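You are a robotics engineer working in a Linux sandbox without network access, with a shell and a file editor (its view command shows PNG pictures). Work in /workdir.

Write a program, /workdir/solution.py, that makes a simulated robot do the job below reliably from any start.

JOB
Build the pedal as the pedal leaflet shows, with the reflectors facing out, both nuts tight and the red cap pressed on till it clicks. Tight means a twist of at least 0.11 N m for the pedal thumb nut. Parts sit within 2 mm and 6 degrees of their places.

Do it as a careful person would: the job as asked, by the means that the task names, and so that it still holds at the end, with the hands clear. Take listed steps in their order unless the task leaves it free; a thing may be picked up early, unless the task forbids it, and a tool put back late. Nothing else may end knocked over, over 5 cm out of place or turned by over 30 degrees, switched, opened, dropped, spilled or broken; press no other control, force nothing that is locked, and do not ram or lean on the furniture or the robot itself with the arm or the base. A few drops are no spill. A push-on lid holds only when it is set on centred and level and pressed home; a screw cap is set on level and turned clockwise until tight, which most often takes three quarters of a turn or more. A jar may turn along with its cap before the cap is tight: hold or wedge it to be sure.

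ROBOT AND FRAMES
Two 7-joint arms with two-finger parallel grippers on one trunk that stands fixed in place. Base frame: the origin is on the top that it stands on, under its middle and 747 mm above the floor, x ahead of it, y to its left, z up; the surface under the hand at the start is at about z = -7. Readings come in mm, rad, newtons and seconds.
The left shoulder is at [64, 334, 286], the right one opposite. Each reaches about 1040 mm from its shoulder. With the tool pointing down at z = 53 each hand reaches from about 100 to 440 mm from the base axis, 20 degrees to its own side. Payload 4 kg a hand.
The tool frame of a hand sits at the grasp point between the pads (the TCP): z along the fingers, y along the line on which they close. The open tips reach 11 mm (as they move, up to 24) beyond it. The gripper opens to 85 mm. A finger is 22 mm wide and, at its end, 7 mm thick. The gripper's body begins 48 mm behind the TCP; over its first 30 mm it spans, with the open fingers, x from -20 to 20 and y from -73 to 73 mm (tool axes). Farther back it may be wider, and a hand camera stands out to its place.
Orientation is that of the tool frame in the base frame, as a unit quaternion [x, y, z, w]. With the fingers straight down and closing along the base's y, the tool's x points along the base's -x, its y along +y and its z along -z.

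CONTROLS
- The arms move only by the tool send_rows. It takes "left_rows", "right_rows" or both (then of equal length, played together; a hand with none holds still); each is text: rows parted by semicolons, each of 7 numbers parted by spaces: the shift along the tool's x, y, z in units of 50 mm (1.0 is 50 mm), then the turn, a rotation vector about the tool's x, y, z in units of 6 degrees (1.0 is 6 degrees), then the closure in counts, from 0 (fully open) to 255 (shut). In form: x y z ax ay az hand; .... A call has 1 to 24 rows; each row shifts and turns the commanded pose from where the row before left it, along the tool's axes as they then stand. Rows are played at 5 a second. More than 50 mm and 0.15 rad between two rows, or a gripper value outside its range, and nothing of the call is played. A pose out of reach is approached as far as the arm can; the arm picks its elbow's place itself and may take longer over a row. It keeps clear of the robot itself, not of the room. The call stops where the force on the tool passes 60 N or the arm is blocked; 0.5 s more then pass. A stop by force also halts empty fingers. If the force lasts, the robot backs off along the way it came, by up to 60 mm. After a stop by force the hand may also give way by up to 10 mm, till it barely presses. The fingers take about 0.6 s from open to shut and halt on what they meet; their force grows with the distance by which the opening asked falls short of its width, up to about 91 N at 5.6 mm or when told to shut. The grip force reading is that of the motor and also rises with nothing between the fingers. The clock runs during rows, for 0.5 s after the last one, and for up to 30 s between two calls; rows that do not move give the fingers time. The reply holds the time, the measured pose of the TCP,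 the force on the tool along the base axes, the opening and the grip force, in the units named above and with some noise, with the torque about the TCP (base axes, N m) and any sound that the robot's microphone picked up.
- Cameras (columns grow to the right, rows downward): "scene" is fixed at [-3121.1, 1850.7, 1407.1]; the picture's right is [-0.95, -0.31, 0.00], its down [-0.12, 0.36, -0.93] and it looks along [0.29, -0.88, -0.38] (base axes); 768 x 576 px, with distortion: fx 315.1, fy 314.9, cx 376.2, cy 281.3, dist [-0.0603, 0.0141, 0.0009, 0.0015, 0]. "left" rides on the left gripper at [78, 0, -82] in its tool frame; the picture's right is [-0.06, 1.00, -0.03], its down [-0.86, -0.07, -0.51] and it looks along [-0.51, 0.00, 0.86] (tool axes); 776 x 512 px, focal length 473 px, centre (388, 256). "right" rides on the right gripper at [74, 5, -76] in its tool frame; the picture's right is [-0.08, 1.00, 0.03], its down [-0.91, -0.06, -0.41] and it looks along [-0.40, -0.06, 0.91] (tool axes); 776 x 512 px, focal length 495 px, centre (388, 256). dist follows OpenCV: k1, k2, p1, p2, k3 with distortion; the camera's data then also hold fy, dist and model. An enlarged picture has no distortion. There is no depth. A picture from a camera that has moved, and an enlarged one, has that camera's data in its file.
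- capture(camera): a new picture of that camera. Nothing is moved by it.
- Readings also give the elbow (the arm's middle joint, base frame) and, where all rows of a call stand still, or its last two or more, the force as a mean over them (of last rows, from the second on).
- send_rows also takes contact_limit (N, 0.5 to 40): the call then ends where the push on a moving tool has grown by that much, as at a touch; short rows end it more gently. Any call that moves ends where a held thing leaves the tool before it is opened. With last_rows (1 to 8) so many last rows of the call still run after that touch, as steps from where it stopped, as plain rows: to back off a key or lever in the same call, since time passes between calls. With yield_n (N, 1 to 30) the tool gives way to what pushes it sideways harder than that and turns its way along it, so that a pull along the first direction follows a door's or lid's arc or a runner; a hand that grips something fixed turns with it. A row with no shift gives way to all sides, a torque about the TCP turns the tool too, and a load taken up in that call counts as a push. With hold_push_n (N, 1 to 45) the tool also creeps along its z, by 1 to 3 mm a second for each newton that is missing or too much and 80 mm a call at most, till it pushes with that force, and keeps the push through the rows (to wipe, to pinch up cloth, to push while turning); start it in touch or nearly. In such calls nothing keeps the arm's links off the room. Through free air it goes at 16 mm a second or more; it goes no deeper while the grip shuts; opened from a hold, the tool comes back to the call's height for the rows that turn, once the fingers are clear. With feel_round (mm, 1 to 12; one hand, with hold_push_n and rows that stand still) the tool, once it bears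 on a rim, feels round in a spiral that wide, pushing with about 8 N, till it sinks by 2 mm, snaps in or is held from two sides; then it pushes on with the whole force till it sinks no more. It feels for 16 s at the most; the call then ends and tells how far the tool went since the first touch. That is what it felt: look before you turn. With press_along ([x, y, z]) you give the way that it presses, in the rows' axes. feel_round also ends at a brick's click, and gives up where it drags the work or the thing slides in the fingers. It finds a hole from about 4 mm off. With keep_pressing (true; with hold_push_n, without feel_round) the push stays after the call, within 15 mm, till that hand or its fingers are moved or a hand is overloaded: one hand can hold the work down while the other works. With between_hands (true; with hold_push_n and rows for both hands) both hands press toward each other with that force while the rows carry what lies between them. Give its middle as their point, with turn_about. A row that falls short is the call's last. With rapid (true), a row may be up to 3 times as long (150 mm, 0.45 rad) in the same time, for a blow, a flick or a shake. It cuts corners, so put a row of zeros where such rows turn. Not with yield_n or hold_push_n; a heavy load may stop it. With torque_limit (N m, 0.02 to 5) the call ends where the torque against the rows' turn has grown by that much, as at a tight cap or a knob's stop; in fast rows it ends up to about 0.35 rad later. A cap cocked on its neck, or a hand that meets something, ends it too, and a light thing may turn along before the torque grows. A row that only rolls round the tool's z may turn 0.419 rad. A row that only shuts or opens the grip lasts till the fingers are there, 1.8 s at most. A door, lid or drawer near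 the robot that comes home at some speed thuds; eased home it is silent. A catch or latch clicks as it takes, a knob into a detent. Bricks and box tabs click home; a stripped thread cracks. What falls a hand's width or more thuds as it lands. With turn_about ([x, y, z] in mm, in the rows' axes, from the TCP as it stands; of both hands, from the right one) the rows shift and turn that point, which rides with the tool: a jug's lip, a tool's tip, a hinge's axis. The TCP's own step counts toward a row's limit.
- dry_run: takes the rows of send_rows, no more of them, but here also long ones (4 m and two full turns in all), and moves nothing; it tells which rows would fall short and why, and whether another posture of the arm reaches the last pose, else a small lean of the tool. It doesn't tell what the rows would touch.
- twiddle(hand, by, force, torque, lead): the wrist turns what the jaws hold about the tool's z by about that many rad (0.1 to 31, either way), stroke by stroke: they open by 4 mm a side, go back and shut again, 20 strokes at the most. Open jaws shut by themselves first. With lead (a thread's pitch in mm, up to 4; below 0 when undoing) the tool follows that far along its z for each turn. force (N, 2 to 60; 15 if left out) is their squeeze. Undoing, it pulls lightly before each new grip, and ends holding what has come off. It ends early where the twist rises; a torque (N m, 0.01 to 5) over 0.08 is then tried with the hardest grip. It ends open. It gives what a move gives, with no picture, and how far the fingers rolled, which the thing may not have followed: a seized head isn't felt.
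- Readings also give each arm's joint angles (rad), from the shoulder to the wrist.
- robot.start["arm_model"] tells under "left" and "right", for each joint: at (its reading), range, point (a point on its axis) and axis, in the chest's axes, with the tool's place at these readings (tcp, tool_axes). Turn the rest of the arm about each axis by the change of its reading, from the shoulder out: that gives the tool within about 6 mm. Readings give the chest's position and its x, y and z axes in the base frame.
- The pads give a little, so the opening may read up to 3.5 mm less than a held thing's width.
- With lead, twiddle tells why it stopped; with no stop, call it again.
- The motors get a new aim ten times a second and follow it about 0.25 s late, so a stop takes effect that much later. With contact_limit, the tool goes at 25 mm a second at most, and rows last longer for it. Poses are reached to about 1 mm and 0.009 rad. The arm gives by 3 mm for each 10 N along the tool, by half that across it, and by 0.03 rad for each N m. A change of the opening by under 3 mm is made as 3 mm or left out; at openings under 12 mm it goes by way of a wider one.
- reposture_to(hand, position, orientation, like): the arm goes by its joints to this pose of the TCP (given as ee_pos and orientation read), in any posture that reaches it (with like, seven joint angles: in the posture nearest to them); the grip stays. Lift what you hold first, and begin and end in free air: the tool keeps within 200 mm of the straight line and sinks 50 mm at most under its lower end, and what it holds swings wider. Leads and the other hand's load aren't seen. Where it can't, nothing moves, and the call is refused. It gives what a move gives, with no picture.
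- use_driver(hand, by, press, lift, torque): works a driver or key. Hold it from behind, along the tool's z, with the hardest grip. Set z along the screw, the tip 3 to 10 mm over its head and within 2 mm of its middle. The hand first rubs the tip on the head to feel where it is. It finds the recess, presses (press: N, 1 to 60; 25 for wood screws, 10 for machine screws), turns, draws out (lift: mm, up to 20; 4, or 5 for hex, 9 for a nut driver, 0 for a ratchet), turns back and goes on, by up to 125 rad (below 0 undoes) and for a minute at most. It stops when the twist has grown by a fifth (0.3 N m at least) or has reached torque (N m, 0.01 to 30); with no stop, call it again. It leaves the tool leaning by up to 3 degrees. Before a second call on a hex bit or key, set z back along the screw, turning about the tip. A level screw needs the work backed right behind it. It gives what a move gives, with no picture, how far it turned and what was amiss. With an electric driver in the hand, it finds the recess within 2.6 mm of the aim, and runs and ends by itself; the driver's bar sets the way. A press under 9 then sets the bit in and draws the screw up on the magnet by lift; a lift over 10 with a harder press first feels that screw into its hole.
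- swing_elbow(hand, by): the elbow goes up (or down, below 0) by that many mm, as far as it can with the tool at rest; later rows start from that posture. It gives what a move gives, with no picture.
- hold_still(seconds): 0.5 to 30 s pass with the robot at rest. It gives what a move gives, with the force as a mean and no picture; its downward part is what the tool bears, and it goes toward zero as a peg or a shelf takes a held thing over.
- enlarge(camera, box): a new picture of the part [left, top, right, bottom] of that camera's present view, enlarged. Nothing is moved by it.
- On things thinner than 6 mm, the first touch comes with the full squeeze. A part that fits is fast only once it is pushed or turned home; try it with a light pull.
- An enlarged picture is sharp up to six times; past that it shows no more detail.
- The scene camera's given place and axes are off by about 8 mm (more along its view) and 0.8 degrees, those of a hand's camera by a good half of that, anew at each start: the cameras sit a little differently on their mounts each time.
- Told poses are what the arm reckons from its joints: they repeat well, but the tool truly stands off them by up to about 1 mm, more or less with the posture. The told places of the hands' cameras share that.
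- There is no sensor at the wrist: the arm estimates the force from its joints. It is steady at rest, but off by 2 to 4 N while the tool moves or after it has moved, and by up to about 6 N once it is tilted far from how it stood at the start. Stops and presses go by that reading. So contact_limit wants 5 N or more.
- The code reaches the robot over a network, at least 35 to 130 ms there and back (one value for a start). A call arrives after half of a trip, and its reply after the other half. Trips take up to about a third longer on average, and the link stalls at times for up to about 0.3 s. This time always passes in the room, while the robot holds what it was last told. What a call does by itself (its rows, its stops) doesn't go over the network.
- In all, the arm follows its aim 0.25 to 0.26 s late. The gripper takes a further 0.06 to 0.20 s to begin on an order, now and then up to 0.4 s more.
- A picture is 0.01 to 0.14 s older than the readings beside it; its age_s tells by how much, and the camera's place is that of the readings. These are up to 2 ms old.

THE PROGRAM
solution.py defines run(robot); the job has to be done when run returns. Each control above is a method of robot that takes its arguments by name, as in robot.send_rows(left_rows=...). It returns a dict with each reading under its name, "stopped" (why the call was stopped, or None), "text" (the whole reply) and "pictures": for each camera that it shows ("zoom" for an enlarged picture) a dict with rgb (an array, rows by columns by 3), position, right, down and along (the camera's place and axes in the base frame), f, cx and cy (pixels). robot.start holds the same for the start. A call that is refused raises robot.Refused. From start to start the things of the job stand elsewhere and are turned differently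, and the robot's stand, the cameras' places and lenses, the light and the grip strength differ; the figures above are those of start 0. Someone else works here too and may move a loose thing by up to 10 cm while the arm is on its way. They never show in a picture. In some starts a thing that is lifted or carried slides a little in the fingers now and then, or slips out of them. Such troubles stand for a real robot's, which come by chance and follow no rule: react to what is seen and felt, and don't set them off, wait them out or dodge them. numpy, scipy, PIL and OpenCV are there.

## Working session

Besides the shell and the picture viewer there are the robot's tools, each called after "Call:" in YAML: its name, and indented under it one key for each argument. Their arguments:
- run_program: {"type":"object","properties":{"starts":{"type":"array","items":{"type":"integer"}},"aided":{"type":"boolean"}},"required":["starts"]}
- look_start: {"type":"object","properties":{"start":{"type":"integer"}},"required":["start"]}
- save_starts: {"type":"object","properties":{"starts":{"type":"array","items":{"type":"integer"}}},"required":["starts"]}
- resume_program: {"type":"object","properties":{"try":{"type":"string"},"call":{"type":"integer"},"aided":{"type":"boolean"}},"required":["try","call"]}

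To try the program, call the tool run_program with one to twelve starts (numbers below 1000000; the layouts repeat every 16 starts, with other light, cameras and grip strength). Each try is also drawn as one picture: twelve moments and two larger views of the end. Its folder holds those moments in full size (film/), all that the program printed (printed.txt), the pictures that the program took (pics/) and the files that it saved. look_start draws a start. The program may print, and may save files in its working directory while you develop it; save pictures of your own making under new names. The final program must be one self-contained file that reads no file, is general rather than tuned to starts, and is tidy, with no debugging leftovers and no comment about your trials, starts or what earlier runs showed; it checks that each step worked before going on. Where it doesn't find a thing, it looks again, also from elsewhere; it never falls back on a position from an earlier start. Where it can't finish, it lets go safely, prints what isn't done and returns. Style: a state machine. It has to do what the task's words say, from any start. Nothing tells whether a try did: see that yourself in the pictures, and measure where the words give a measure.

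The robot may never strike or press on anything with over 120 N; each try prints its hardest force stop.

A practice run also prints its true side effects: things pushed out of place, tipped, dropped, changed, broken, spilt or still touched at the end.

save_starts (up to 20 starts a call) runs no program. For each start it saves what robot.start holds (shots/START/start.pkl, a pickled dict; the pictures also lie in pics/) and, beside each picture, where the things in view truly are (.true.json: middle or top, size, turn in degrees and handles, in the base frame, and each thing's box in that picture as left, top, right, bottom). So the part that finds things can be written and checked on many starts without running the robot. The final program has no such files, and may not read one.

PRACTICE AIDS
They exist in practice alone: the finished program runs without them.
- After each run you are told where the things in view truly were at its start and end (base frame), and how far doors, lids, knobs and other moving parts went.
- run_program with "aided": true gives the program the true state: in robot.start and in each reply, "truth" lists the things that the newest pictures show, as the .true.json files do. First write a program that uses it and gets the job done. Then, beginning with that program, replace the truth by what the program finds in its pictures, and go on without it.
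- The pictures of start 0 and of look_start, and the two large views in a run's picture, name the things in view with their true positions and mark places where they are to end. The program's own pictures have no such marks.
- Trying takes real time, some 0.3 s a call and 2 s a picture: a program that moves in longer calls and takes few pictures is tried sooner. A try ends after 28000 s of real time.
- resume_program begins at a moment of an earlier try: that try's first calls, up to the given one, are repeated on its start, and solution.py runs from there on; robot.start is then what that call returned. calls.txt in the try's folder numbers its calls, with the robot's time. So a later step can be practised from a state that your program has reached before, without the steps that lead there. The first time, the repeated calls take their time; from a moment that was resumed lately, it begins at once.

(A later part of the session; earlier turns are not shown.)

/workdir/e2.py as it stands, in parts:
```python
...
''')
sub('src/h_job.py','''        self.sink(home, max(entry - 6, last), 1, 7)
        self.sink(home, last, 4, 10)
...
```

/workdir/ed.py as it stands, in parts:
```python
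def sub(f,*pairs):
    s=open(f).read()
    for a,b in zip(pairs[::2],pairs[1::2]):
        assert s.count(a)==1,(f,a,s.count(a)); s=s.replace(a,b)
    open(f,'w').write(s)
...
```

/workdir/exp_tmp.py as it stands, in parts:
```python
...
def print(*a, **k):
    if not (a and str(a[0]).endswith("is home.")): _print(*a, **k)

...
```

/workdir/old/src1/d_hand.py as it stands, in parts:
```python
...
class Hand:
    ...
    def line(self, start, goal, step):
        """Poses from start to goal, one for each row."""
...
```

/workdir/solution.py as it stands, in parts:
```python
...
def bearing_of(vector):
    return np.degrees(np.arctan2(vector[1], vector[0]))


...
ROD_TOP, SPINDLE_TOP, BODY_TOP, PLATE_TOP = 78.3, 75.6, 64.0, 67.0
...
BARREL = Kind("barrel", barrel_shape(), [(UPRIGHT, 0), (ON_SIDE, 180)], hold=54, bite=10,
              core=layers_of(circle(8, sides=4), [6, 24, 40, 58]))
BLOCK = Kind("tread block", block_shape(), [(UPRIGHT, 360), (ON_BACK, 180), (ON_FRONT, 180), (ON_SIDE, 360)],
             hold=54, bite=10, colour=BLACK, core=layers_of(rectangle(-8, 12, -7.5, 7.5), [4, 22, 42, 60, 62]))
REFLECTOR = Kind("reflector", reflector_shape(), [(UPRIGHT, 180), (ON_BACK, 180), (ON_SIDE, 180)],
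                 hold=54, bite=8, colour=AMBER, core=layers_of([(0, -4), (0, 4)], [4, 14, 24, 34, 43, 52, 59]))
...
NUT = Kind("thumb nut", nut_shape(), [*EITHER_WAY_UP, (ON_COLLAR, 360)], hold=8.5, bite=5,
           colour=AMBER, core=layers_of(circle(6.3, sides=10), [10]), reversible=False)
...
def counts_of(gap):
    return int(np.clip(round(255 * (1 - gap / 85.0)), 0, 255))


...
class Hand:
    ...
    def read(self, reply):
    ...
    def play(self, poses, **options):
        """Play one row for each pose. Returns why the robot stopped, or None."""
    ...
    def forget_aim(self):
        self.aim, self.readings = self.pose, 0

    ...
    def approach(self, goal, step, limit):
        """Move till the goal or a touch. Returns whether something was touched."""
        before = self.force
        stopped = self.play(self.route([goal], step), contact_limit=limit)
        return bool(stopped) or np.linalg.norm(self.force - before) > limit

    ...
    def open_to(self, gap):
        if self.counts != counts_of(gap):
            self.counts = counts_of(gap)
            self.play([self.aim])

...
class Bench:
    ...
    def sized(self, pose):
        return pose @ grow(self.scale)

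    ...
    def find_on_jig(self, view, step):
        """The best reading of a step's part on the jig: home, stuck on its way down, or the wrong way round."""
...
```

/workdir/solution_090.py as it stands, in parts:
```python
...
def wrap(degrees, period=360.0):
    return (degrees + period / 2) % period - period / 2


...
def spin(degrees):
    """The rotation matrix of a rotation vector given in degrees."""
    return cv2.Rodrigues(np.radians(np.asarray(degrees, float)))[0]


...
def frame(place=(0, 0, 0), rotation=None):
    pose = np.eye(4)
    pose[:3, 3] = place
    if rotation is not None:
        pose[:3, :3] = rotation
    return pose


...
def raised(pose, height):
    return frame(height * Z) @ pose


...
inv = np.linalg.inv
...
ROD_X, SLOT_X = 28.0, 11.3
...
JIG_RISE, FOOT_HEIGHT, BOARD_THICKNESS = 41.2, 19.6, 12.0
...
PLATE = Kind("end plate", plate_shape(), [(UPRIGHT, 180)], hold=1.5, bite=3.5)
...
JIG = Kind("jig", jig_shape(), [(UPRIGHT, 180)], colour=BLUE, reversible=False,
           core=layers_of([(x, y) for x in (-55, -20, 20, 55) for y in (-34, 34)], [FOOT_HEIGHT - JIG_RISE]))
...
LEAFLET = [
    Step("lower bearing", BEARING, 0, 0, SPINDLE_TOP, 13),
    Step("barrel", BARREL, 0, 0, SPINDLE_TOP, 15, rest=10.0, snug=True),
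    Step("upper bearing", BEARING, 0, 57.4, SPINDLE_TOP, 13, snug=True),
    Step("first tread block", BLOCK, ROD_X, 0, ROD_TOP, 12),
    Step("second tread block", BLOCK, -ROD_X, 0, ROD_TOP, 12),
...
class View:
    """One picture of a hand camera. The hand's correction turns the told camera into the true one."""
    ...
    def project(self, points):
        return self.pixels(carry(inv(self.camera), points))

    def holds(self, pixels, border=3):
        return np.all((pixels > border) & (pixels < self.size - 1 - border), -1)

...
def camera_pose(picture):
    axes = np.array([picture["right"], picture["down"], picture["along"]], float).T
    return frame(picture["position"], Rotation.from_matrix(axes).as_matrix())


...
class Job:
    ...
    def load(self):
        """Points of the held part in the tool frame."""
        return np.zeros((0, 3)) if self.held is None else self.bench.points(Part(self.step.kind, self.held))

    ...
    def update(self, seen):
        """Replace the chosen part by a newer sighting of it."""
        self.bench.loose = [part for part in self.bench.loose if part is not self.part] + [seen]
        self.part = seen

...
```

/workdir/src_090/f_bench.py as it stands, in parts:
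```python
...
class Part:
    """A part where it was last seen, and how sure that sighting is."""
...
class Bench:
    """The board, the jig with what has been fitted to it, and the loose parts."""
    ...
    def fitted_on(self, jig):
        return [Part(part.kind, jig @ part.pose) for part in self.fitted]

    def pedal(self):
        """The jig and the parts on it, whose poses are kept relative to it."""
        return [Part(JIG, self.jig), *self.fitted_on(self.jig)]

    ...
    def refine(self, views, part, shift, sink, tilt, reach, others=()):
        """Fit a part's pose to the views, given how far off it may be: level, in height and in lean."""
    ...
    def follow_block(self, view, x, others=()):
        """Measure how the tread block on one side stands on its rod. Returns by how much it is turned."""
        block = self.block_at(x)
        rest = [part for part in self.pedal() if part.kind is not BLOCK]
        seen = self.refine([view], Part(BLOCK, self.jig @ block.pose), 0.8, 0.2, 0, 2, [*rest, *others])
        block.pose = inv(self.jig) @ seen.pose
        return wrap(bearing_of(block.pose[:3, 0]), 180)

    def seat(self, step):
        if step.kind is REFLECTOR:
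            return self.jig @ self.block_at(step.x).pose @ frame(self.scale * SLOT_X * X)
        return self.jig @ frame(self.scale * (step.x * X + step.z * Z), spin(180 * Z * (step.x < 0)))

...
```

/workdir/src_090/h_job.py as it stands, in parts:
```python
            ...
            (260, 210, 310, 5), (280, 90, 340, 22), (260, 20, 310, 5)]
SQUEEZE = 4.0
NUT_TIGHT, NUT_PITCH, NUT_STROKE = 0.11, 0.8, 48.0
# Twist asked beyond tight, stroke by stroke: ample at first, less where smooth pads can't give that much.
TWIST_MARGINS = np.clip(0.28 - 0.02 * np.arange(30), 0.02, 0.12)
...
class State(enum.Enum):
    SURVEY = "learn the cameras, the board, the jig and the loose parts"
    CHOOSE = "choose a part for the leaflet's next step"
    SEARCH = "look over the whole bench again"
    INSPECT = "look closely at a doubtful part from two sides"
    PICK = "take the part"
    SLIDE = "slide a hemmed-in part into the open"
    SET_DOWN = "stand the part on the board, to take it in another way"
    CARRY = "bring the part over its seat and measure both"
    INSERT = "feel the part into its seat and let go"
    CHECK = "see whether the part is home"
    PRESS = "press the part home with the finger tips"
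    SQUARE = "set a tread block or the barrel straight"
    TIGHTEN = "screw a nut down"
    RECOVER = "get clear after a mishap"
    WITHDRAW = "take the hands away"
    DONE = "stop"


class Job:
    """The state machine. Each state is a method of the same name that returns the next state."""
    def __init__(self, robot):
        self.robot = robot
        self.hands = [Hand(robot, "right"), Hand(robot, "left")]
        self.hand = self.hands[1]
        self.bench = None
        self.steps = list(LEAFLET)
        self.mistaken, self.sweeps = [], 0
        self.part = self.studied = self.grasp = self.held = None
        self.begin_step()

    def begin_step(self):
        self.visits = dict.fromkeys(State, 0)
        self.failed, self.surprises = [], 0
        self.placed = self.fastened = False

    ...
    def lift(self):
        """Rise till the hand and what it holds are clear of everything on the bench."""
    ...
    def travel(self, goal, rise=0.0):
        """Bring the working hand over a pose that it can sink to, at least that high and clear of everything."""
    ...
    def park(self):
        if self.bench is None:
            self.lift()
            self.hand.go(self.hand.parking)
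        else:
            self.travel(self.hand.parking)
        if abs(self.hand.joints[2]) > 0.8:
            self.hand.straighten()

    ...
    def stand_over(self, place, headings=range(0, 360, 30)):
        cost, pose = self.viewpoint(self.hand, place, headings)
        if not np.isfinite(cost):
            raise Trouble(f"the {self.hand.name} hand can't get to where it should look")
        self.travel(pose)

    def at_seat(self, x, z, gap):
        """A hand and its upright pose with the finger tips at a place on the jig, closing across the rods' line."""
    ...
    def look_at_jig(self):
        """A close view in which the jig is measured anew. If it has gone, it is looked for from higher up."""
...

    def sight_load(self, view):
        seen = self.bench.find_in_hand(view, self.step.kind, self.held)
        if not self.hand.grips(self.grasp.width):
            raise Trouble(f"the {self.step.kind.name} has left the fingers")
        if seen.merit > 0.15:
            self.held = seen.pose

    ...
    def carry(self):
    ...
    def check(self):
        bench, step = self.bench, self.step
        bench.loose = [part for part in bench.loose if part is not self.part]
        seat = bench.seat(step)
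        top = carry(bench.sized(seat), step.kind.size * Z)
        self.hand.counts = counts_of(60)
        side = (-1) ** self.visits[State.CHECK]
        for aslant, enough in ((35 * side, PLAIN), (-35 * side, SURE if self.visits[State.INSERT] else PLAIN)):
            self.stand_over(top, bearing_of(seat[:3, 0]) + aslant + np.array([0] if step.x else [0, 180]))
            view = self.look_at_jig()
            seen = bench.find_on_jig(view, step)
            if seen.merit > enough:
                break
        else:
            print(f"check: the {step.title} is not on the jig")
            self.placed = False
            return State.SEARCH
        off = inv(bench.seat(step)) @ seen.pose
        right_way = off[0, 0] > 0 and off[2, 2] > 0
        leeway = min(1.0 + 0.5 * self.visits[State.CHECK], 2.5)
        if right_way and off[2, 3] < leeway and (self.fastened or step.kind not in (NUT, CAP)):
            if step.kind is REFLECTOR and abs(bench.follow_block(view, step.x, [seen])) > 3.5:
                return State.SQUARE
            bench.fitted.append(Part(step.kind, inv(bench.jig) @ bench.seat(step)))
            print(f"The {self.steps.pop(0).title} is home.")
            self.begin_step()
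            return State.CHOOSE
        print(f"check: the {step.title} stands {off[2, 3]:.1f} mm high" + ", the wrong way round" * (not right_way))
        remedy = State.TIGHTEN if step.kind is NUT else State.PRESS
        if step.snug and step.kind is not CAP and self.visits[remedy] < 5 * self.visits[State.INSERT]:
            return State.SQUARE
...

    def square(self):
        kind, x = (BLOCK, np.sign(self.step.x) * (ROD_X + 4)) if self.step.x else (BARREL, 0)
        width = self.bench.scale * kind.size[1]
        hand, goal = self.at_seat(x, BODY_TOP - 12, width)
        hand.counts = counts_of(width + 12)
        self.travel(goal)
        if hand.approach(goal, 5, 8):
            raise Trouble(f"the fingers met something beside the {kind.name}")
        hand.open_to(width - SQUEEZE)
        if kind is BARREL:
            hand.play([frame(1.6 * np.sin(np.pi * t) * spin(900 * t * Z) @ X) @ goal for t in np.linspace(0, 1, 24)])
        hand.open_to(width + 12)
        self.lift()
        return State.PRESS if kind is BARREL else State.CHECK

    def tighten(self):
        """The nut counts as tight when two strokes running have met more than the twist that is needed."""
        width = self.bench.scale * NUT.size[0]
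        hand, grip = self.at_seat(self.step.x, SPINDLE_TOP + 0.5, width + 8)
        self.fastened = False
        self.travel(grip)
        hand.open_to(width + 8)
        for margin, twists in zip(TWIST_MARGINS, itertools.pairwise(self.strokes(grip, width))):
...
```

```bash
cd /workdir && grep -n "def refine" -A16 src/f_bench.py; cat > blk.py <<'E'
import runpy,sys,glob,json,types,cv2,numpy as np
g=runpy.run_path('solution_090.py'); globals().update({k:v for k,v in g.items() if not k.startswith('__')})
# start: barrel xyz, plate yaw, nut spacing/56, block yaws (+y one, -y one)
R={9015:(235,209,78,86.5,.975,86,-100),9012:(210,-66,75,86,1.01,85,-94),9013:(223,8,73,86,.96,85,-94),9019:(216,64,71,88,.975,88,-93),9020:(188,-59,79,87,1.0,88,-94),9023:(212,-222,80,88,.98,87,-92),9014:(256,-3,77,84,1.0,83,-97),9018:(226,17,75,90,1.03,90,-91)}
for s in map(int,sys.argv[1:]):
    x,y,z,yaw,sc,b1,b2=R[s]
    fs=sorted(glob.glob(f'runs/090_start{s}/pics/*_zoom.png'), key=lambda f:int(f.split('/')[-1].split('_')[0]))
    print(s,'true',wrap(b1-yaw,180),wrap(b2-yaw,180))
    for f in fs[-(36 if s==9015 else 20):]:
        p=json.load(open(f[:-3]+'json')); p['rgb']=cv2.imread(f)[...,::-1]
        cam=camera_pose(p)
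        mounts={n:frame(t,np.array(a).T) for n,t,a in (('l',[78,0,-82],[[-0.06,1,-0.03],[-0.86,-0.07,-0.51],[-0.51,0,0.86]]),('r',[74,5,-76],[[-0.08,1,0.03],[-0.91,-0.06,-0.41],[-0.4,-0.06,0.91]]))}
        m=min(mounts.values(),key=lambda m:(cam@np.linalg.inv(m))[2,2])
        hand=types.SimpleNamespace(correction=np.eye(4),told_mount=m,mount=m,white=np.full(3,130.))
        v=View(p,hand,60)
        jig=frame([x,y,z-32*sc],spin(yaw*Z))
        if not v.holds(v.project(jig[:3,3][None]),60)[0] or cam[2,3]<200: continue
        b=Bench(raised(jig,-sc*JIG_RISE),sc,[]); b.jig=jig
        out=[]
        for n in (7,8):
            b.jig=jig; b.fitted=[]
            for st in LEAFLET[:n]: b.fitted.append(Part(st.kind,inv(b.jig)@b.seat(st)))
            for reach in (8,3): j=b.refine([v],Part(JIG,b.jig),4,4,0.4,reach,b.fitted_on(b.jig)); b.jig=j.pose
            pm=b.refine([v],Part(PLATE,b.seat(LEAFLET[7])),.5,1,1.5,1.5,b.pedal()[:8]).merit
            near=np.sign((inv(b.jig)@cam)[0,3])
            out.append('n%d j%.2f pl%.2f '%(n,j.merit,pm)+' '.join('%s%5.1f'%('*' if sg==near else ' ',b.follow_block(v,sg*ROD_X)) for sg in (1,-1)))
        print('  ',f.split('/')[-1][:4],' | '.join(out))
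E
(python3 blk.py 9015 9012 9013 9019 > b1.txt 2>&1 &  python3 blk.py 9020 9023 9014 9018 > b2.txt 2>&1; wait); cat b1.txt b2.txt
```

```text
100:    def refine(self, views, part, shift, sink, tilt, reach, others=()):
101-        """Fit a part's pose to the views, given how far off it may be: level, in height and in lean."""
102-        kind = part.kind
103-        is_round = abs(part.pose[2, 2]) > 0.97 and not kind.period
104-        yaw = 0 if is_round else np.degrees(min(shift, 4) / max(kind.size[:2].max() / 2, 6))
105-        pose, quality = fit_pose(views, kind.shape, part.pose, [shift, shift, sink, tilt, tilt, yaw], reach,
106-                                 self.screens(others), self.scale * kind.middle, self.scale)
107-        seen = Part(kind, pose)
108-        seen.merit = quality * self.colour_share(views, seen, others) * (1 - 0.4 * ramp(self.sunk(seen), 0.8, 4))
109-        return seen
110-
111-    def sunk(self, part):
112-        """How deep a sighting would have the part lie within the board or the table."""
113-        points = self.points(part)
114-        on_board = self.beyond(points, self.board, BOARD_OUTLINE) < -5
115-        return np.max(np.where(on_board, self.board_z, self.table_z) - points[:, 2])
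116-
9015 true -0.5 -6.5
   185_ n7 j0.33 pl0.31    0.3 *  1.7 | n8 j0.35 pl0.32    0.0 * -2.8
   194_ n7 j0.44 pl0.28    0.7 * -0.1 | n8 j0.44 pl0.28    0.1 * -0.2
   207_ n7 j0.31 pl0.08    2.0 * -1.9 | n8 j0.45 pl0.16   -0.0 *  0.0
   219_ n7 j0.42 pl0.29 * -0.3   -0.1 | n8 j0.42 pl0.30 * -0.4   -0.3
   231_ n7 j0.30 pl0.20   -1.5 *  0.6 | n8 j0.30 pl0.22   -0.9 *  0.9
   240_ n7 j0.41 pl0.28    0.0 *  0.6 | n8 j0.41 pl0.28    4.6 *  0.2
   254_ n7 j0.25 pl0.13    4.3 * -1.3 | n8 j0.41 pl0.25    0.0 *  0.0
   265_ n7 j0.39 pl0.25 * -1.3    1.6 | n8 j0.39 pl0.26 * -1.5    5.5
   282_ n7 j0.57 pl0.40 * -0.9   -6.0 | n8 j0.57 pl0.45 * -1.0   -3.9
   285_ n7 j0.55 pl0.27 *  0.6   -5.2 | n8 j0.55 pl0.26 *  1.1   -0.8
   330_ n7 j0.39 pl0.06 * -0.9   -0.5 | n8 j0.39 pl0.06 * -0.9    0.0
   338_ n7 j0.53 pl0.67 *  0.8    0.4 | n8 j0.56 pl0.68 *  0.7   -0.6
   355_ n7 j0.43 pl0.56   -0.5 * -0.9 | n8 j0.43 pl0.56    0.0 * -2.0
   711_ n7 j0.56 pl0.60   -2.9 * -7.1 | n8 j0.62 pl0.62    1.0 * -7.1
   722_ n7 j0.38 pl0.36 * -4.7    2.7 | n8 j0.43 pl0.54 * -0.5    0.0
   1074 n7 j0.56 pl0.55 * -2.0   -5.1 | n8 j0.58 pl0.55 * -2.1   -5.1
   1085 n7 j0.57 pl0.55 * -1.5    1.2 | n8 j0.58 pl0.55 * -0.1    0.0
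   1104 n7 j0.48 pl0.44 * -1.0   -5.6 | n8 j0.52 pl0.43 * -0.8   -5.3
9012 true -1.0 0.0
   307_ n7 j0.50 pl0.59   -1.8 * -0.9 | n8 j0.50 pl0.58    0.0 * -0.1
   564_ n7 j0.55 pl0.70   -0.5 * -1.5 | n8 j0.56 pl0.70   -0.5 * -1.6
   630_ n7 j0.36 pl0.21 * -4.3   -0.4 | n8 j0.39 pl0.23 * -5.5    0.0
   804_ n7 j0.43 pl0.64 * -1.9    0.3 | n8 j0.43 pl0.63 * -1.9    0.3
   815_ n7 j0.37 pl0.62 *  1.2   -1.9 | n8 j0.38 pl0.62 * -0.3    0.0
   834_ n7 j0.37 pl0.44 * -1.4   -6.8 | n8 j0.39 pl0.46 * -1.1   -6.4
9013 true -1.0 0.0
   287_ n7 j0.27 pl0.14   -0.3 * -0.7 | n8 j0.28 pl0.14   -0.0 *  0.4
   295_ n7 j0.43 pl0.75   -2.6 * -0.1 | n8 j0.45 pl0.75   -0.3 * -0.1
   334_ n7 j0.30 pl0.62   -1.2 *  1.0 | n8 j0.33 pl0.70    0.0 *  1.2
   510_ n7 j0.43 pl0.68   -1.6 * -0.9 | n8 j0.43 pl0.68   -0.2 * -1.1
   521_ n7 j0.41 pl0.72   -1.3 *  1.2 | n8 j0.41 pl0.72    0.3 *  0.3
   673_ n7 j0.40 pl0.61 * -1.3    0.4 | n8 j0.41 pl0.62 * -1.2    0.4
   684_ n7 j0.42 pl0.65   -0.6 *  1.7 | n8 j0.42 pl0.65    0.0 *  0.9
   702_ n7 j0.33 pl0.50   -1.2 *  0.5 | n8 j0.34 pl0.50   -1.2 * -0.1
9019 true 0.0 -1.0
   360_ n7 j0.33 pl0.21 * -0.6   -0.8 | n8 j0.33 pl0.20 * -0.5   -0.0
   368_ n7 j0.60 pl0.25 * -1.1   -0.7 | n8 j0.59 pl0.25 * -1.3   -0.8
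   379_ n7 j0.60 pl0.23 *  0.5    0.1 | n8 j0.60 pl0.23 *  0.9   -0.7
   395_ n7 j0.28 pl0.14    0.2 * -2.0 | n8 j0.29 pl0.15    0.0 * -0.6
   403_ n7 j0.40 pl0.79   -0.6 * -1.4 | n8 j0.40 pl0.78   -0.7 * -1.5
   420_ n7 j0.68 pl0.75 * -2.9    2.1 | n8 j0.69 pl0.74 *  0.4   -1.9
   518_ n7 j0.63 pl0.73   -0.2 * -1.5 | n8 j0.63 pl0.73    0.0 * -1.4
   534_ n7 j0.40 pl0.70   -1.6 *  2.1 | n8 j0.42 pl0.71    0.7 * -0.5
   630_ n7 j0.39 pl0.63 * -1.0   -0.9 | n8 j0.40 pl0.62 * -1.1   -0.9
   641_ n7 j0.38 pl0.63   -1.1 *  3.7 | n8 j0.39 pl0.63    0.0 * -1.1
   659_ n7 j0.30 pl0.52   -0.6 * -0.7 | n8 j0.31 pl0.50    0.6 * -1.5
9020 true 1.0 -1.0
   328_ n7 j0.29 pl0.25    0.6 *  3.0 | n8 j0.31 pl0.24   -1.8 * -0.4
   336_ n7 j0.39 pl0.65   -1.0 * -2.4 | n8 j0.42 pl0.65    0.2 * -2.3
   351_ n7 j0.63 pl0.67 *  1.3    0.5 | n8 j0.64 pl0.65 *  0.7    0.0
   473_ n7 j0.53 pl0.75    0.5 * -1.4 | n8 j0.53 pl0.75    0.4 * -1.4
   494_ n7 j0.38 pl0.29   -0.5 *  0.1 | n8 j0.38 pl0.29   -0.5 * -0.5
   506_ n7 j0.43 pl0.78   -0.8 *  0.9 | n8 j0.27 pl0.42    0.0 * -1.6
   706_ n7 j0.39 pl0.58 * -0.8   -0.5 | n8 j0.39 pl0.57 * -1.1   -0.5
   717_ n7 j0.39 pl0.63   -0.8 *  0.7 | n8 j0.28 pl0.44    0.2 *  0.7
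   736_ n7 j0.32 pl0.45   -0.2 * -1.0 | n8 j0.33 pl0.45   -0.1 * -0.9
9023 true -1.0 0.0
   303_ n7 j0.38 pl0.19 * -1.0   -0.2 | n8 j0.38 pl0.26 * -1.2   -0.3
   319_ n7 j0.28 pl0.24 * -3.6   -0.1 | n8 j0.27 pl0.21 * -5.9    0.0
   328_ n7 j0.38 pl0.69 * -0.4   -0.2 | n8 j0.41 pl0.69 * -0.5   -0.2
   360_ n7 j0.31 pl0.68   -0.6 *  0.3 | n8 j0.29 pl0.72    0.0 *  0.4
   736_ n7 j0.43 pl0.73   -0.3 * -0.4 | n8 j0.43 pl0.73   -0.4 * -0.5
   747_ n7 j0.42 pl0.77   -1.2 *  0.3 | n8 j0.42 pl0.77   -0.6 *  0.6
   1123 n7 j0.37 pl0.65 * -1.2   -0.0 | n8 j0.37 pl0.65 * -1.4    0.1
   1138 n7 j0.19 pl0.31 * -0.5   -1.3 | n8 j0.20 pl0.28 * -4.6    0.0
   1156 n7 j0.32 pl0.54 * -0.2   -0.5 | n8 j0.26 pl0.43 *  0.1   -3.3
9014 true -1.0 -1.0
   280_ n7 j0.66 pl0.36   -0.0 * -0.2 | n8 j0.66 pl0.38   -0.2 * -0.4
   289_ n7 j0.67 pl0.22 * -0.8    3.0 | n8 j0.67 pl0.23 * -0.9    0.3
   300_ n7 j0.41 pl0.16   -0.1 * -0.8 | n8 j0.42 pl0.17    0.0 * -0.5
   309_ n7 j0.64 pl0.77   -3.6 * -1.0 | n8 j0.64 pl0.77   -0.5 * -1.0
   320_ n7 j0.57 pl0.58    1.4 *  3.4 | n8 j0.57 pl0.58    0.0 * -1.1
   417_ n7 j0.65 pl0.71    0.3 * -1.9 | n8 j0.69 pl0.71    0.3 * -1.9
   429_ n7 j0.73 pl0.71   -2.1 * -0.7 | n8 j0.78 pl0.71   -0.4 * -0.6
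   550_ n7 j0.66 pl0.56 * -0.9   -1.1 | n8 j0.69 pl0.55 * -0.8   -1.3
   565_ n7 j0.33 pl0.58 *  2.3   -0.2 | n8 j0.33 pl0.58 * -1.0    0.0
   583_ n7 j0.26 pl0.29 *  1.5   -0.9 | n8 j0.30 pl0.34 *  0.2   -1.2
9018 true 0.0 -1.0
   279_ n7 j0.32 pl0.20 *  0.7    2.7 | n8 j0.32 pl0.20 *  1.1    0.0
   288_ n7 j0.66 pl0.46 * -0.1   -0.1 | n8 j0.67 pl0.47 * -0.3    1.6
   304_ n7 j0.33 pl0.15    0.9 * -2.7 | n8 j0.33 pl0.16    0.0 * -0.2
   312_ n7 j0.67 pl0.63   -3.9 * -1.2 | n8 j0.69 pl0.68    0.5 * -1.4
   324_ n7 j0.33 pl0.27   -0.9 * -0.1 | n8 j0.33 pl0.26    0.0 *  0.4
   474_ n7 j0.59 pl0.65   -3.6 * -1.8 | n8 j0.62 pl0.65    1.2 * -1.9
   489_ n7 j0.52 pl0.53 *  0.0    1.2 | n8 j0.54 pl0.53 *  1.0    0.0
   637_ n7 j0.62 pl0.59 * -0.5    0.0 | n8 j0.65 pl0.59 * -0.6    0.1
   651_ n7 j0.28 pl0.27   -0.5 *  1.3 | n8 j0.34 pl0.37    0.0 * -1.2
   670_ n7 j0.49 pl0.43   -2.1 * -1.3 | n8 j0.52 pl0.44    0.7 * -1.4
```

```bash
cd /workdir && python3 - <<'E'
from ed import sub, between
f='src/h_job.py'
sub(f,'''    TIGHTEN = "screw a nut down"
''','''    ALIGN = "see that both tread blocks still stand straight under the end plate"
    TIGHTEN = "screw a nut down"
''')
sub(f,'''SQUEEZE = 4.0
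''','''SQUEEZE = 4.0
ASKEW = 3.5  # degrees from which a tread block is set straight
''')
sub(f,'''    def sight_load(self, view):
''','''    def look_at_seat(self, step, aslant):
        """A close view of the jig from a step's own side, that many degrees off the rods' line."""
        seat = self.bench.seat(step)
        headings = bearing_of(seat[:3, 0]) + aslant + np.array([0] if step.x else [0, 180])
        self.hand.counts = counts_of(60)
        self.stand_over(carry(self.bench.sized(seat), step.kind.size * Z), headings)
        return self.look_at_jig()

    def sight_load(self, view):
''')
sub(f,'''        seat = bench.seat(step)
        top = carry(bench.sized(seat), step.kind.size * Z)
        self.hand.counts = counts_of(60)
        side =''','''        side =''')
sub(f,'''            self.stand_over(top, bearing_of(seat[:3, 0]) + aslant + np.array([0] if step.x else [0, 180]))
            view = self.look_at_jig()
''','''            view = self.look_at_seat(step, aslant)
''')
sub(f,"[seen])) > 3.5:","[seen])) > ASKEW:")
sub(f,'''            self.begin_step()
            return State.CHOOSE
''','''            self.begin_step()
            return State.ALIGN if step.kind is PLATE else State.CHOOSE
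''')
sub(f,'''    def square(self):
        kind, x = (BLOCK, np.sign(self.step.x) * (ROD_X + 4)) if self.step.x else (BARREL, 0)
        width =''','''    def square(self):
        if self.step.x:
            self.pinch(BLOCK, np.sign(self.step.x) * (ROD_X + 4))
            return State.CHECK
        self.pinch(BARREL, 0)
        return State.PRESS

    def align(self):
        """A block that has turned on its rod is pinched at its outer corners, which jut out under the plate."""
        for step in (step for step in LEAFLET if step.kind is BLOCK):
            view = self.look_at_seat(step, 35 * (-1) ** self.visits[State.ALIGN])
            angle = abs(self.bench.follow_block(view, step.x))
            if angle > ASKEW:
                print(f"align: the {step.title} stands {angle:.0f} degrees askew")
                if self.visits[State.ALIGN] < 6:
                    self.pinch(BLOCK, np.sign(step.x) * (ROD_X + 23.5))
                    return State.ALIGN
        return State.CHOOSE

    def pinch(self, kind, x):
        """Close the fingers across a part on the jig, which sets it in line with the rods."""
        width =''')
sub(f,'''        self.lift()
        return State.PRESS if kind is BARREL else State.CHECK
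''','''        self.lift()
''')
E
cat > exp_al.py <<'E'

_choose = Job.choose
def choose(s):
    if s.step.kind is PLATE and not hasattr(s, 'twisted_'):
        s.twisted_ = True
        for sg, ang in ((1, 9), (-1, 6)):
            s.look_at_seat(LEAFLET[3 if sg > 0 else 4], 35)
            w = s.bench.scale * 20
            hand, goal = s.at_seat(sg * (ROD_X + 4), BODY_TOP - 12, w)
            hand.counts = counts_of(w + 12); s.travel(goal); hand.approach(goal, 5, 8); hand.open_to(w - 3)
            p = carry(s.bench.sized(s.bench.jig), [sg * ROD_X, 0, 0])
            hand.play([frame(p, spin(ang * t * Z)) @ frame(-p) @ goal for t in (.3, .6, 1, 1)])
            hand.open_to(w + 12); s.lift()
    if s.step.kind is NUT:
        return State.WITHDRAW
    return _choose(s)
Job.choose = choose
_fb = Bench.follow_block
def fb(s, v, x, *a):
    r = _fb(s, v, x, *a)
    if len(s.fitted) > 7: print(f"  block {x} {r:.1f} jig {s.jig[:2, 3].round(1)} {bearing_of(s.jig[:3, 0]):.1f}")
    return r
Bench.follow_block = fb
E
cat src/*.py exp_al.py > solution.py; python3 -m py_compile solution.py; grep -n "def choose" -A14 src/h_job.py
```

```text
269:    def choose(self):
270-        if not self.steps:
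271-            return State.WITHDRAW
272-        parts = [part for part in self.bench.loose if part.kind is self.step.kind]
273-        if not parts:
274-            return State.SEARCH
275-        if self.part not in parts:
276-            self.part = best_of(parts)
277-        return State.PICK if self.part.upright and self.part.merit > SURE and not self.failed else State.INSPECT
278-
279-    def search(self):
280-        views = sum((self.sweep(hand) for hand in sorted(self.hands, key=lambda hand: hand is not self.hand)), [])
281-        self.bench.find_jig(views)
282-        self.take_stock(views)
283-        return State.CHECK if self.placed else State.CHOOSE
```

Call:
run_program:
  starts: [9015,9018,9022,9023]

```text
start 9015: the program ran to its end; ended at 492 s after 305 calls; force stops 0; side effects: none; picture: runs/091_start9015/film.png
truly, at the start (base frame, mm): pedal barrel middle [235.0, -81.0, 39.0], turned -139.0 degrees; rubber tread block middle [277.0, 414.0, 39.0], turned -136.0 degrees; rubber tread block middle [208.0, 386.0, 39.0], turned 40.0 degrees; pedal end plate middle [339.0, -17.0, 22.0], turned 96.0 degrees; cassette leaflet middle [612.0, 417.0, 125.0], turned -93.0 degrees; pedal leaflet middle [535.0, -153.0, 125.0], turned -101.0 degrees; pedal board middle [287.0, 203.0, 11.0], turned -93.0 degrees; pedal spindle in its jig middle [235.0, 205.0, 65.0], turned -93.0 degrees
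truly, at the end (base frame, mm): pedal bearing middle [235.0, 207.0, 51.0], turned 103.0 degrees; pedal bearing middle [235.0, 206.0, 105.0], turned 129.0 degrees; pedal barrel middle [235.0, 207.0, 78.0], turned -112.0 degrees; rubber tread block middle [236.0, 235.0, 78.0], turned 86.0 degrees; pedal reflector middle [237.0, 243.0, 77.0], turned -93.0 degrees; rubber tread block middle [234.0, 178.0, 78.0], turned -94.0 degrees; pedal end plate middle [235.0, 206.0, 110.0], turned 87.0 degrees; pedal thumb nut middle [136.0, 290.0, 4.0], turned 78.0 degrees; pedal thumb nut middle [186.0, -35.0, 16.0], turned 56.0 degrees; dust cap middle [248.0, 18.0, 16.0], turned -83.0 degrees
The lower bearing is home.
The barrel is home.
The upper bearing is home.
The first tread block is home.
The second tread block is home.
The first reflector is home.
The second reflector is home.
The end plate is home.
  block 28.0 7.3 jig [235.2 205.7] -92.9
align: the first tread block stands 7 degrees askew
  block 28.0 1.4 jig [235.7 205.8] -92.9
  block -28.0 6.6 jig [235.2 206.4] -92.6
align: the second tread block stands 7 degrees askew
  block 28.0 -2.4 jig [235.3 205.6] -93.0
  block -28.0 -2.2 jig [235.4 206.4] -92.9
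Not done: first thumb nut, second thumb nut, red cap

start 9018: the program ran to its end; ended at 519 s after 306 calls; force stops 0; side effects: none; picture: runs/091_start9018/film.png
truly, at the start (base frame, mm): rubber tread block middle [263.0, 225.0, 34.0], turned 110.0 degrees; pedal reflector middle [305.0, 322.0, 33.0], turned 88.0 degrees; pedal reflector middle [306.0, 206.0, 33.0], turned 89.0 degrees; pedal end plate middle [344.0, -210.0, 16.0], turned 95.0 degrees; pedal thumb nut middle [438.0, -80.0, -2.0], turned 160.0 degrees; pedal leaflet middle [572.0, -254.0, 114.0], turned -94.0 degrees; cassette leaflet middle [595.0, 245.0, 114.0], turned -90.0 degrees; pedal board middle [280.0, 17.0, 4.0], turned -90.0 degrees; pedal spindle in its jig middle [226.0, 17.0, 62.0], turned -90.0 degrees
truly, at the end (base frame, mm): pedal bearing middle [226.0, 17.0, 104.0], turned 73.0 degrees; pedal bearing middle [226.0, 17.0, 47.0], turned -115.0 degrees; pedal barrel middle [227.0, 16.0, 75.0], turned -127.0 degrees; rubber tread block middle [226.0, -13.0, 75.0], turned -89.0 degrees; pedal reflector middle [226.0, -22.0, 74.0], turned 91.0 degrees; rubber tread block middle [226.0, 47.0, 75.0], turned 93.0 degrees; pedal reflector middle [225.0, 56.0, 74.0], turned 93.0 degrees; pedal end plate middle [226.0, 17.0, 109.0], turned 89.0 degrees; pedal thumb nut middle [318.0, -265.0, 9.0], turned 84.0 degrees; dust cap middle [277.0, -148.0, 9.0], turned 91.0 degrees
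The lower bearing is home.
The barrel is home.
The upper bearing is home.
The first tread block is home.
The second tread block is home.
The first reflector is home.
The second reflector is home.
The end plate is home.
  block 28.0 6.3 jig [225.4  16.9] -90.3
align: the first tread block stands 6 degrees askew
  block 28.0 3.1 jig [225.4  17. ] -90.3
  block -28.0 5.8 jig [225.6  16.9] -90.1
align: the second tread block stands 6 degrees askew
  block 28.0 -0.5 jig [225.4  16.8] -90.2
  block -28.0 1.6 jig [225.4  16.7] -90.2
Not done: first thumb nut, second thumb nut, red cap

start 9022: the program ran to its end; ended at 501 s after 298 calls; force stops 0; side effects: none; picture: runs/091_start9022/film.png
truly, at the start (base frame, mm): rubber tread block middle [396.0, 271.0, 34.0], turned -92.0 degrees; rubber tread block middle [351.0, 273.0, 34.0], turned 97.0 degrees; pedal end plate middle [332.0, -151.0, 17.0], turned -107.0 degrees; dust cap middle [412.0, -171.0, 0.0], turned -61.0 degrees; pedal leaflet middle [565.0, -219.0, 125.0], turned -101.0 degrees; cassette leaflet middle [619.0, 270.0, 125.0], turned -95.0 degrees; pedal board middle [288.0, 65.0, 6.0], turned -95.0 degrees
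truly, at the end (base frame, mm): pedal bearing middle [237.0, 69.0, 46.0], turned -116.0 degrees; pedal bearing middle [237.0, 69.0, 100.0], turned -115.0 degrees; pedal barrel middle [237.0, 68.0, 73.0], turned 33.0 degrees; rubber tread block middle [240.0, 97.0, 73.0], turned 91.0 degrees; rubber tread block middle [235.0, 41.0, 73.0], turned -94.0 degrees; pedal reflector middle [239.0, 106.0, 72.0], turned -92.0 degrees; pedal end plate middle [237.0, 69.0, 104.0], turned -94.0 degrees; pedal thumb nut middle [121.0, -67.0, 0.0], turned 31.0 degrees; pedal thumb nut middle [277.0, -139.0, 11.0], turned 19.0 degrees; dust cap middle [412.0, -171.0, 0.0], turned -61.0 degrees
The lower bearing is home.
The barrel is home.
The upper bearing is home.
The first tread block is home.
The second tread block is home.
The first reflector is home.
check: the second reflector stands 1.9 mm high
The second reflector is home.
The end plate is home.
  block 28.0 7.2 jig [237.   69.1] -94.6
align: the first tread block stands 7 degrees askew
  block 28.0 2.2 jig [237.1  69. ] -94.5
  block -28.0 2.5 jig [237.4  68.8] -94.5
Not done: first thumb nut, second thumb nut, red cap

start 9023: the program ran to its end; ended at 629 s after 368 calls; force stops 0; side effects: none; picture: runs/091_start9023/film.png
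truly, at the start (base frame, mm): rubber tread block middle [362.0, -40.0, 41.0], turned 91.0 degrees; pedal reflector middle [304.0, 30.0, 40.0], turned 96.0 degrees; pedal thumb nut middle [377.0, -426.0, 6.0], turned 156.0 degrees; pedal leaflet middle [532.0, -517.0, 136.0], turned -94.0 degrees; cassette leaflet middle [581.0, 4.0, 136.0], turned -91.0 degrees; pedal board middle [264.0, -220.0, 12.0], turned -91.0 degrees; pedal spindle in its jig middle [211.0, -220.0, 67.0], turned -91.0 degrees
truly, at the end (base frame, mm): pedal barrel middle [212.0, -222.0, 80.0], turned 18.0 degrees; rubber tread block middle [212.0, -192.0, 80.0], turned 93.0 degrees; pedal reflector middle [212.0, -258.0, 79.0], turned 89.0 degrees; rubber tread block middle [212.0, -250.0, 80.0], turned -90.0 degrees; pedal reflector middle [212.0, -183.0, 79.0], turned 92.0 degrees; pedal end plate middle [212.0, -221.0, 112.0], turned 89.0 degrees; pedal thumb nut middle [143.0, -131.0, 6.0], turned 63.0 degrees; pedal thumb nut middle [377.0, -426.0, 6.0], turned 156.0 degrees; dust cap middle [295.0, -508.0, 17.0], turned 2.0 degrees
pick: the left arm fell short of its aim
The lower bearing is home.
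The barrel is home.
The upper bearing is home.
The first tread block is home.
The second tread block is home.
The first reflector is home.
The second reflector is home.
The end plate is home.
  block 28.0 3.2 jig [ 211.6 -221. ] -91.0
  block -28.0 5.1 jig [ 211.7 -220.8] -91.0
align: the second tread block stands 5 degrees askew
  block 28.0 9.8 jig [ 211.6 -221.1] -90.7
align: the first tread block stands 10 degrees askew
  block 28.0 8.6 jig [ 211.4 -221.8] -91.2
align: the first tread block stands 9 degrees askew
  block 28.0 3.1 jig [ 211.2 -221.3] -91.1
  block -28.0 5.5 jig [ 211.2 -221.8] -91.0
align: the second tread block stands 6 degrees askew
  block 28.0 1.0 jig [ 211.4 -221.6] -91.1
  block -28.0 3.0 jig [ 211.6 -221.7] -91.2
Not done: first thumb nut, second thumb nut, red cap
```

```bash
cd /workdir && python3 - <<'E'
from ed import sub, between
f='src/h_job.py'
sub(f,'''    SQUARE = "set a tread block or the barrel straight"
    ALIGN = "see that both tread blocks still stand straight under the end plate"
''','''    CENTRE = "work the barrel into line with its bearings"
    ALIGN = "see that both tread blocks stand straight, before and after the end plate goes on"
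''')
sub(f,"self.placed = self.fastened = False","self.placed = self.fastened = self.aligned = False")
sub(f,'''            return State.WITHDRAW
        parts = [part for''','''            return State.WITHDRAW
        if self.step.kind is PLATE and not self.aligned and self.visits[State.ALIGN] < 8:
            return State.ALIGN
        parts = [part for''')
sub(f,'''            if step.kind is REFLECTOR and abs(bench.follow_block(view, step.x, [seen])) > ASKEW:
                return State.SQUARE
''','')
sub(f,'''            view = self.look_at_seat(step, aslant)
            seen = bench.find_on_jig(view, step)
''','''            seen = bench.find_on_jig(self.look_at_seat(step, aslant), step)
''')
sub(f,"return State.SQUARE","return State.CENTRE")
s=open(f).read()
a,b=s.index("    def square(self):"),s.index("    def pinch(self")
s=s[:a]+'''    def centre(self):
        self.pinch(BARREL, 0, SQUEEZE)
        return State.PRESS

    def align(self):
        """Once the plate is on, only the outer corners of a block jut out, and they take a harder pinch."""
        reach, squeeze = (4, SQUEEZE) if self.step.kind is PLATE else (23.5, 3 * SQUEEZE)
        for step in (step for step in LEAFLET if step.kind is BLOCK):
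            view = self.look_at_seat(step, 35 * (-1) ** self.visits[State.ALIGN])
            angle = abs(self.bench.follow_block(view, step.x))
            if angle > ASKEW:
                print(f"align: the {step.title} stands {angle:.0f} degrees askew")
                if self.visits[State.ALIGN] < 8:
                    self.pinch(BLOCK, np.sign(step.x) * (ROD_X + reach), squeeze)
                    return State.ALIGN
        self.aligned = True
        return State.CHOOSE

'''+s[b:]
s=s.replace("def pinch(self, kind, x):","def pinch(self, kind, x, squeeze):")
i=s.index("def pinch"); s=s[:i]+s[i:].replace("hand.open_to(width - SQUEEZE)","hand.open_to(width - squeeze)",1)
s=s.replace('''        hand = self.hand
        hand.forget_aim()
        if self.held is not None and hand.grips''','''        hand, self.aligned = self.hand, False
        hand.forget_aim()
        if self.held is not None and hand.grips''')
open(f,'w').write(s)
E
cat > exp_al.py <<'E'

_choose = Job.choose
def choose(s):
    n = getattr(s, 'twisted_', 0)
    if s.step.kind is PLATE and (n == 0 or n == 1 and s.aligned):
        s.twisted_ = n + 1; print("TWIST")
        for sg, ang in ((1, 9), (-1, -7)) if n else ((1, -9), (-1, 7)):
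            s.look_at_seat(LEAFLET[3 if sg > 0 else 4], 35)
            w = s.bench.scale * 20
            hand, goal = s.at_seat(sg * (ROD_X + 4), BODY_TOP - 12, w)
            hand.counts = counts_of(w + 12); s.travel(goal); hand.approach(goal, 5, 8); hand.open_to(w - 3)
            p = carry(s.bench.sized(s.bench.jig), [sg * ROD_X, 0, 0])
            hand.play([frame(p, spin(ang * t * Z)) @ frame(-p) @ goal for t in (.3, .6, 1, 1)])
            hand.open_to(w + 12); s.lift()
    if s.step.kind is NUT:
        return State.WITHDRAW
    return _choose(s)
Job.choose = choose
_fb = Bench.follow_block
def fb(s, v, x, *a):
    r = _fb(s, v, x, *a)
    if len(s.fitted) > 6: print(f"  [{x:.0f}: {r:.1f}]", end="")
    return r
Bench.follow_block = fb
E
cat src/*.py exp_al.py > solution.py; python3 -m py_compile solution.py; diff src_090/h_job.py src/h_job.py | grep -c . ; grep -n "SQUARE" src/*.py
```

```text
78
```

Call:
run_program:
  starts: [9015,9018,9022,9023]

```text
start 9015: the program ran to its end; ended at 576 s after 359 calls; force stops 0; side effects: none; picture: runs/092_start9015/film.png
truly, at the start (base frame, mm): pedal barrel middle [235.0, -81.0, 39.0], turned -139.0 degrees; rubber tread block middle [277.0, 414.0, 39.0], turned -136.0 degrees; rubber tread block middle [208.0, 386.0, 39.0], turned 40.0 degrees; pedal end plate middle [339.0, -17.0, 22.0], turned 96.0 degrees; cassette leaflet middle [612.0, 417.0, 125.0], turned -93.0 degrees; pedal leaflet middle [535.0, -153.0, 125.0], turned -101.0 degrees; pedal board middle [287.0, 203.0, 11.0], turned -93.0 degrees; pedal spindle in its jig middle [235.0, 205.0, 65.0], turned -93.0 degrees
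truly, at the end (base frame, mm): pedal bearing middle [235.0, 207.0, 51.0], turned 102.0 degrees; pedal bearing middle [235.0, 207.0, 106.0], turned 120.0 degrees; pedal barrel middle [235.0, 207.0, 78.0], turned -116.0 degrees; rubber tread block middle [236.0, 235.0, 78.0], turned 85.0 degrees; pedal reflector middle [237.0, 244.0, 77.0], turned -95.0 degrees; rubber tread block middle [233.0, 178.0, 78.0], turned -92.0 degrees; pedal end plate middle [235.0, 207.0, 111.0], turned 87.0 degrees; pedal thumb nut middle [136.0, 290.0, 4.0], turned 78.0 degrees; pedal thumb nut middle [186.0, -34.0, 16.0], turned 56.0 degrees; dust cap middle [248.0, 18.0, 16.0], turned -83.0 degrees
The lower bearing is home.
The barrel is home.
The upper bearing is home.
The first tread block is home.
The second tread block is home.
The first reflector is home.
The second reflector is home.
TWIST
  [28: -9.0]align: the first tread block stands 9 degrees askew
  [28: 1.9]  [-28: 8.0]align: the second tread block stands 8 degrees askew
  [28: -0.7]  [-28: -1.7]TWIST
The end plate is home.
  [28: 7.5]align: the first tread block stands 7 degrees askew
  [28: 4.7]align: the first tread block stands 5 degrees askew
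  [28: -0.5]  [-28: -8.4]align: the second tread block stands 8 degrees askew
  [28: 2.9]  [-28: -0.5]Not done: first thumb nut, second thumb nut, red cap

start 9018: the program ran to its end; ended at 636 s after 372 calls; force stops 0; side effects: none; picture: runs/092_start9018/film.png
truly, at the start (base frame, mm): rubber tread block middle [263.0, 225.0, 34.0], turned 110.0 degrees; pedal reflector middle [305.0, 322.0, 33.0], turned 88.0 degrees; pedal reflector middle [306.0, 206.0, 33.0], turned 89.0 degrees; pedal end plate middle [344.0, -210.0, 16.0], turned 95.0 degrees; pedal thumb nut middle [438.0, -80.0, -2.0], turned 160.0 degrees; pedal leaflet middle [572.0, -254.0, 114.0], turned -94.0 degrees; cassette leaflet middle [595.0, 245.0, 114.0], turned -90.0 degrees; pedal board middle [280.0, 17.0, 4.0], turned -90.0 degrees; pedal spindle in its jig middle [226.0, 17.0, 62.0], turned -90.0 degrees
truly, at the end (base frame, mm): pedal bearing middle [226.0, 17.0, 104.0], turned 73.0 degrees; pedal bearing middle [226.0, 17.0, 47.0], turned -110.0 degrees; pedal barrel middle [226.0, 16.0, 75.0], turned -126.0 degrees; rubber tread block middle [225.0, -13.0, 75.0], turned -90.0 degrees; pedal reflector middle [225.0, -22.0, 74.0], turned 90.0 degrees; rubber tread block middle [226.0, 47.0, 75.0], turned 89.0 degrees; pedal reflector middle [226.0, 56.0, 74.0], turned 88.0 degrees; pedal end plate middle [225.0, 16.0, 109.0], turned 90.0 degrees; pedal thumb nut middle [318.0, -265.0, 9.0], turned 84.0 degrees; dust cap middle [277.0, -148.0, 9.0], turned 91.0 degrees
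The lower bearing is home.
The barrel is home.
The upper bearing is home.
The first tread block is home.
The second tread block is home.
The first reflector is home.
The second reflector is home.
TWIST
  [28: -9.1]align: the first tread block stands 9 degrees askew
  [28: 0.6]  [-28: 6.9]align: the second tread block stands 7 degrees askew
  [28: -0.5]  [-28: -0.6]TWIST
The end plate is home.
  [28: 6.2]align: the first tread block stands 6 degrees askew
  [28: 1.5]  [-28: -7.6]align: the second tread block stands 8 degrees askew
  [28: -1.4]  [-28: -2.4]Not done: first thumb nut, second thumb nut, red cap

start 9022: the program ran to its end; ended at 597 s after 358 calls; force stops 0; side effects: none; picture: runs/092_start9022/film.png
truly, at the start (base frame, mm): rubber tread block middle [396.0, 271.0, 34.0], turned -92.0 degrees; rubber tread block middle [351.0, 273.0, 34.0], turned 97.0 degrees; pedal end plate middle [332.0, -151.0, 17.0], turned -107.0 degrees; dust cap middle [412.0, -171.0, 0.0], turned -61.0 degrees; pedal leaflet middle [565.0, -219.0, 125.0], turned -101.0 degrees; cassette leaflet middle [619.0, 270.0, 125.0], turned -95.0 degrees; pedal board middle [288.0, 65.0, 6.0], turned -95.0 degrees
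truly, at the end (base frame, mm): pedal bearing middle [237.0, 69.0, 46.0], turned -117.0 degrees; pedal bearing middle [237.0, 69.0, 100.0], turned -116.0 degrees; pedal barrel middle [237.0, 70.0, 73.0], turned 33.0 degrees; rubber tread block middle [239.0, 97.0, 73.0], turned 85.0 degrees; rubber tread block middle [235.0, 41.0, 73.0], turned -95.0 degrees; pedal reflector middle [240.0, 105.0, 72.0], turned -96.0 degrees; pedal end plate middle [237.0, 69.0, 104.0], turned -94.0 degrees; pedal thumb nut middle [121.0, -67.0, 0.0], turned 31.0 degrees; pedal thumb nut middle [277.0, -139.0, 11.0], turned 19.0 degrees; dust cap middle [412.0, -171.0, 0.0], turned -61.0 degrees
The lower bearing is home.
The barrel is home.
The upper bearing is home.
The first tread block is home.
The second tread block is home.
The first reflector is home.
The second reflector is home.
TWIST
  [28: -8.8]align: the first tread block stands 9 degrees askew
  [28: 0.4]  [-28: 6.9]align: the second tread block stands 7 degrees askew
  [28: -1.6]  [-28: -0.7]TWIST
The end plate is home.
  [28: -4.2]align: the first tread block stands 4 degrees askew
  [28: 0.6]  [-28: -3.8]align: the second tread block stands 4 degrees askew
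  [28: -2.1]  [-28: -1.8]Not done: first thumb nut, second thumb nut, red cap

start 9023: the program ran to its end; ended at 758 s after 461 calls; force stops 0; side effects: none; picture: runs/092_start9023/film.png
truly, at the start (base frame, mm): rubber tread block middle [362.0, -40.0, 41.0], turned 91.0 degrees; pedal reflector middle [304.0, 30.0, 40.0], turned 96.0 degrees; pedal thumb nut middle [377.0, -426.0, 6.0], turned 156.0 degrees; pedal leaflet middle [532.0, -517.0, 136.0], turned -94.0 degrees; cassette leaflet middle [581.0, 4.0, 136.0], turned -91.0 degrees; pedal board middle [264.0, -220.0, 12.0], turned -91.0 degrees; pedal spindle in its jig middle [211.0, -220.0, 67.0], turned -91.0 degrees
truly, at the end (base frame, mm): pedal bearing middle [211.0, -221.0, 52.0], turned 157.0 degrees; pedal barrel middle [212.0, -220.0, 80.0], turned 27.0 degrees; rubber tread block middle [212.0, -192.0, 80.0], turned 88.0 degrees; pedal reflector middle [211.0, -258.0, 79.0], turned 92.0 degrees; rubber tread block middle [211.0, -249.0, 80.0], turned -89.0 degrees; pedal reflector middle [212.0, -184.0, 79.0], turned 88.0 degrees; pedal end plate middle [212.0, -221.0, 113.0], turned 89.0 degrees; pedal thumb nut middle [143.0, -131.0, 6.0], turned 63.0 degrees; pedal thumb nut middle [377.0, -426.0, 6.0], turned 156.0 degrees; dust cap middle [295.0, -507.0, 17.0], turned 2.0 degrees
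pick: the left arm fell short of its aim
The lower bearing is home.
The barrel is home.
The upper bearing is home.
The first tread block is home.
pick: the tread block slipped out as it was lifted
The second tread block is home.
The first reflector is home.
The second reflector is home.
TWIST
  [28: -8.6]align: the first tread block stands 9 degrees askew
  [28: 0.6]  [-28: 7.5]align: the second tread block stands 7 degrees askew
  [28: -0.3]  [-28: -0.2]TWIST
The end plate is home.
  [28: 4.5]align: the first tread block stands 4 degrees askew
  [28: 4.4]align: the first tread block stands 4 degrees askew
  [28: 2.7]  [-28: -7.8]align: the second tread block stands 8 degrees askew
  [28: 4.6]align: the first tread block stands 5 degrees askew
  [28: 1.5]  [-28: -2.8]Not done: first thumb nut, second thumb nut, red cap
```

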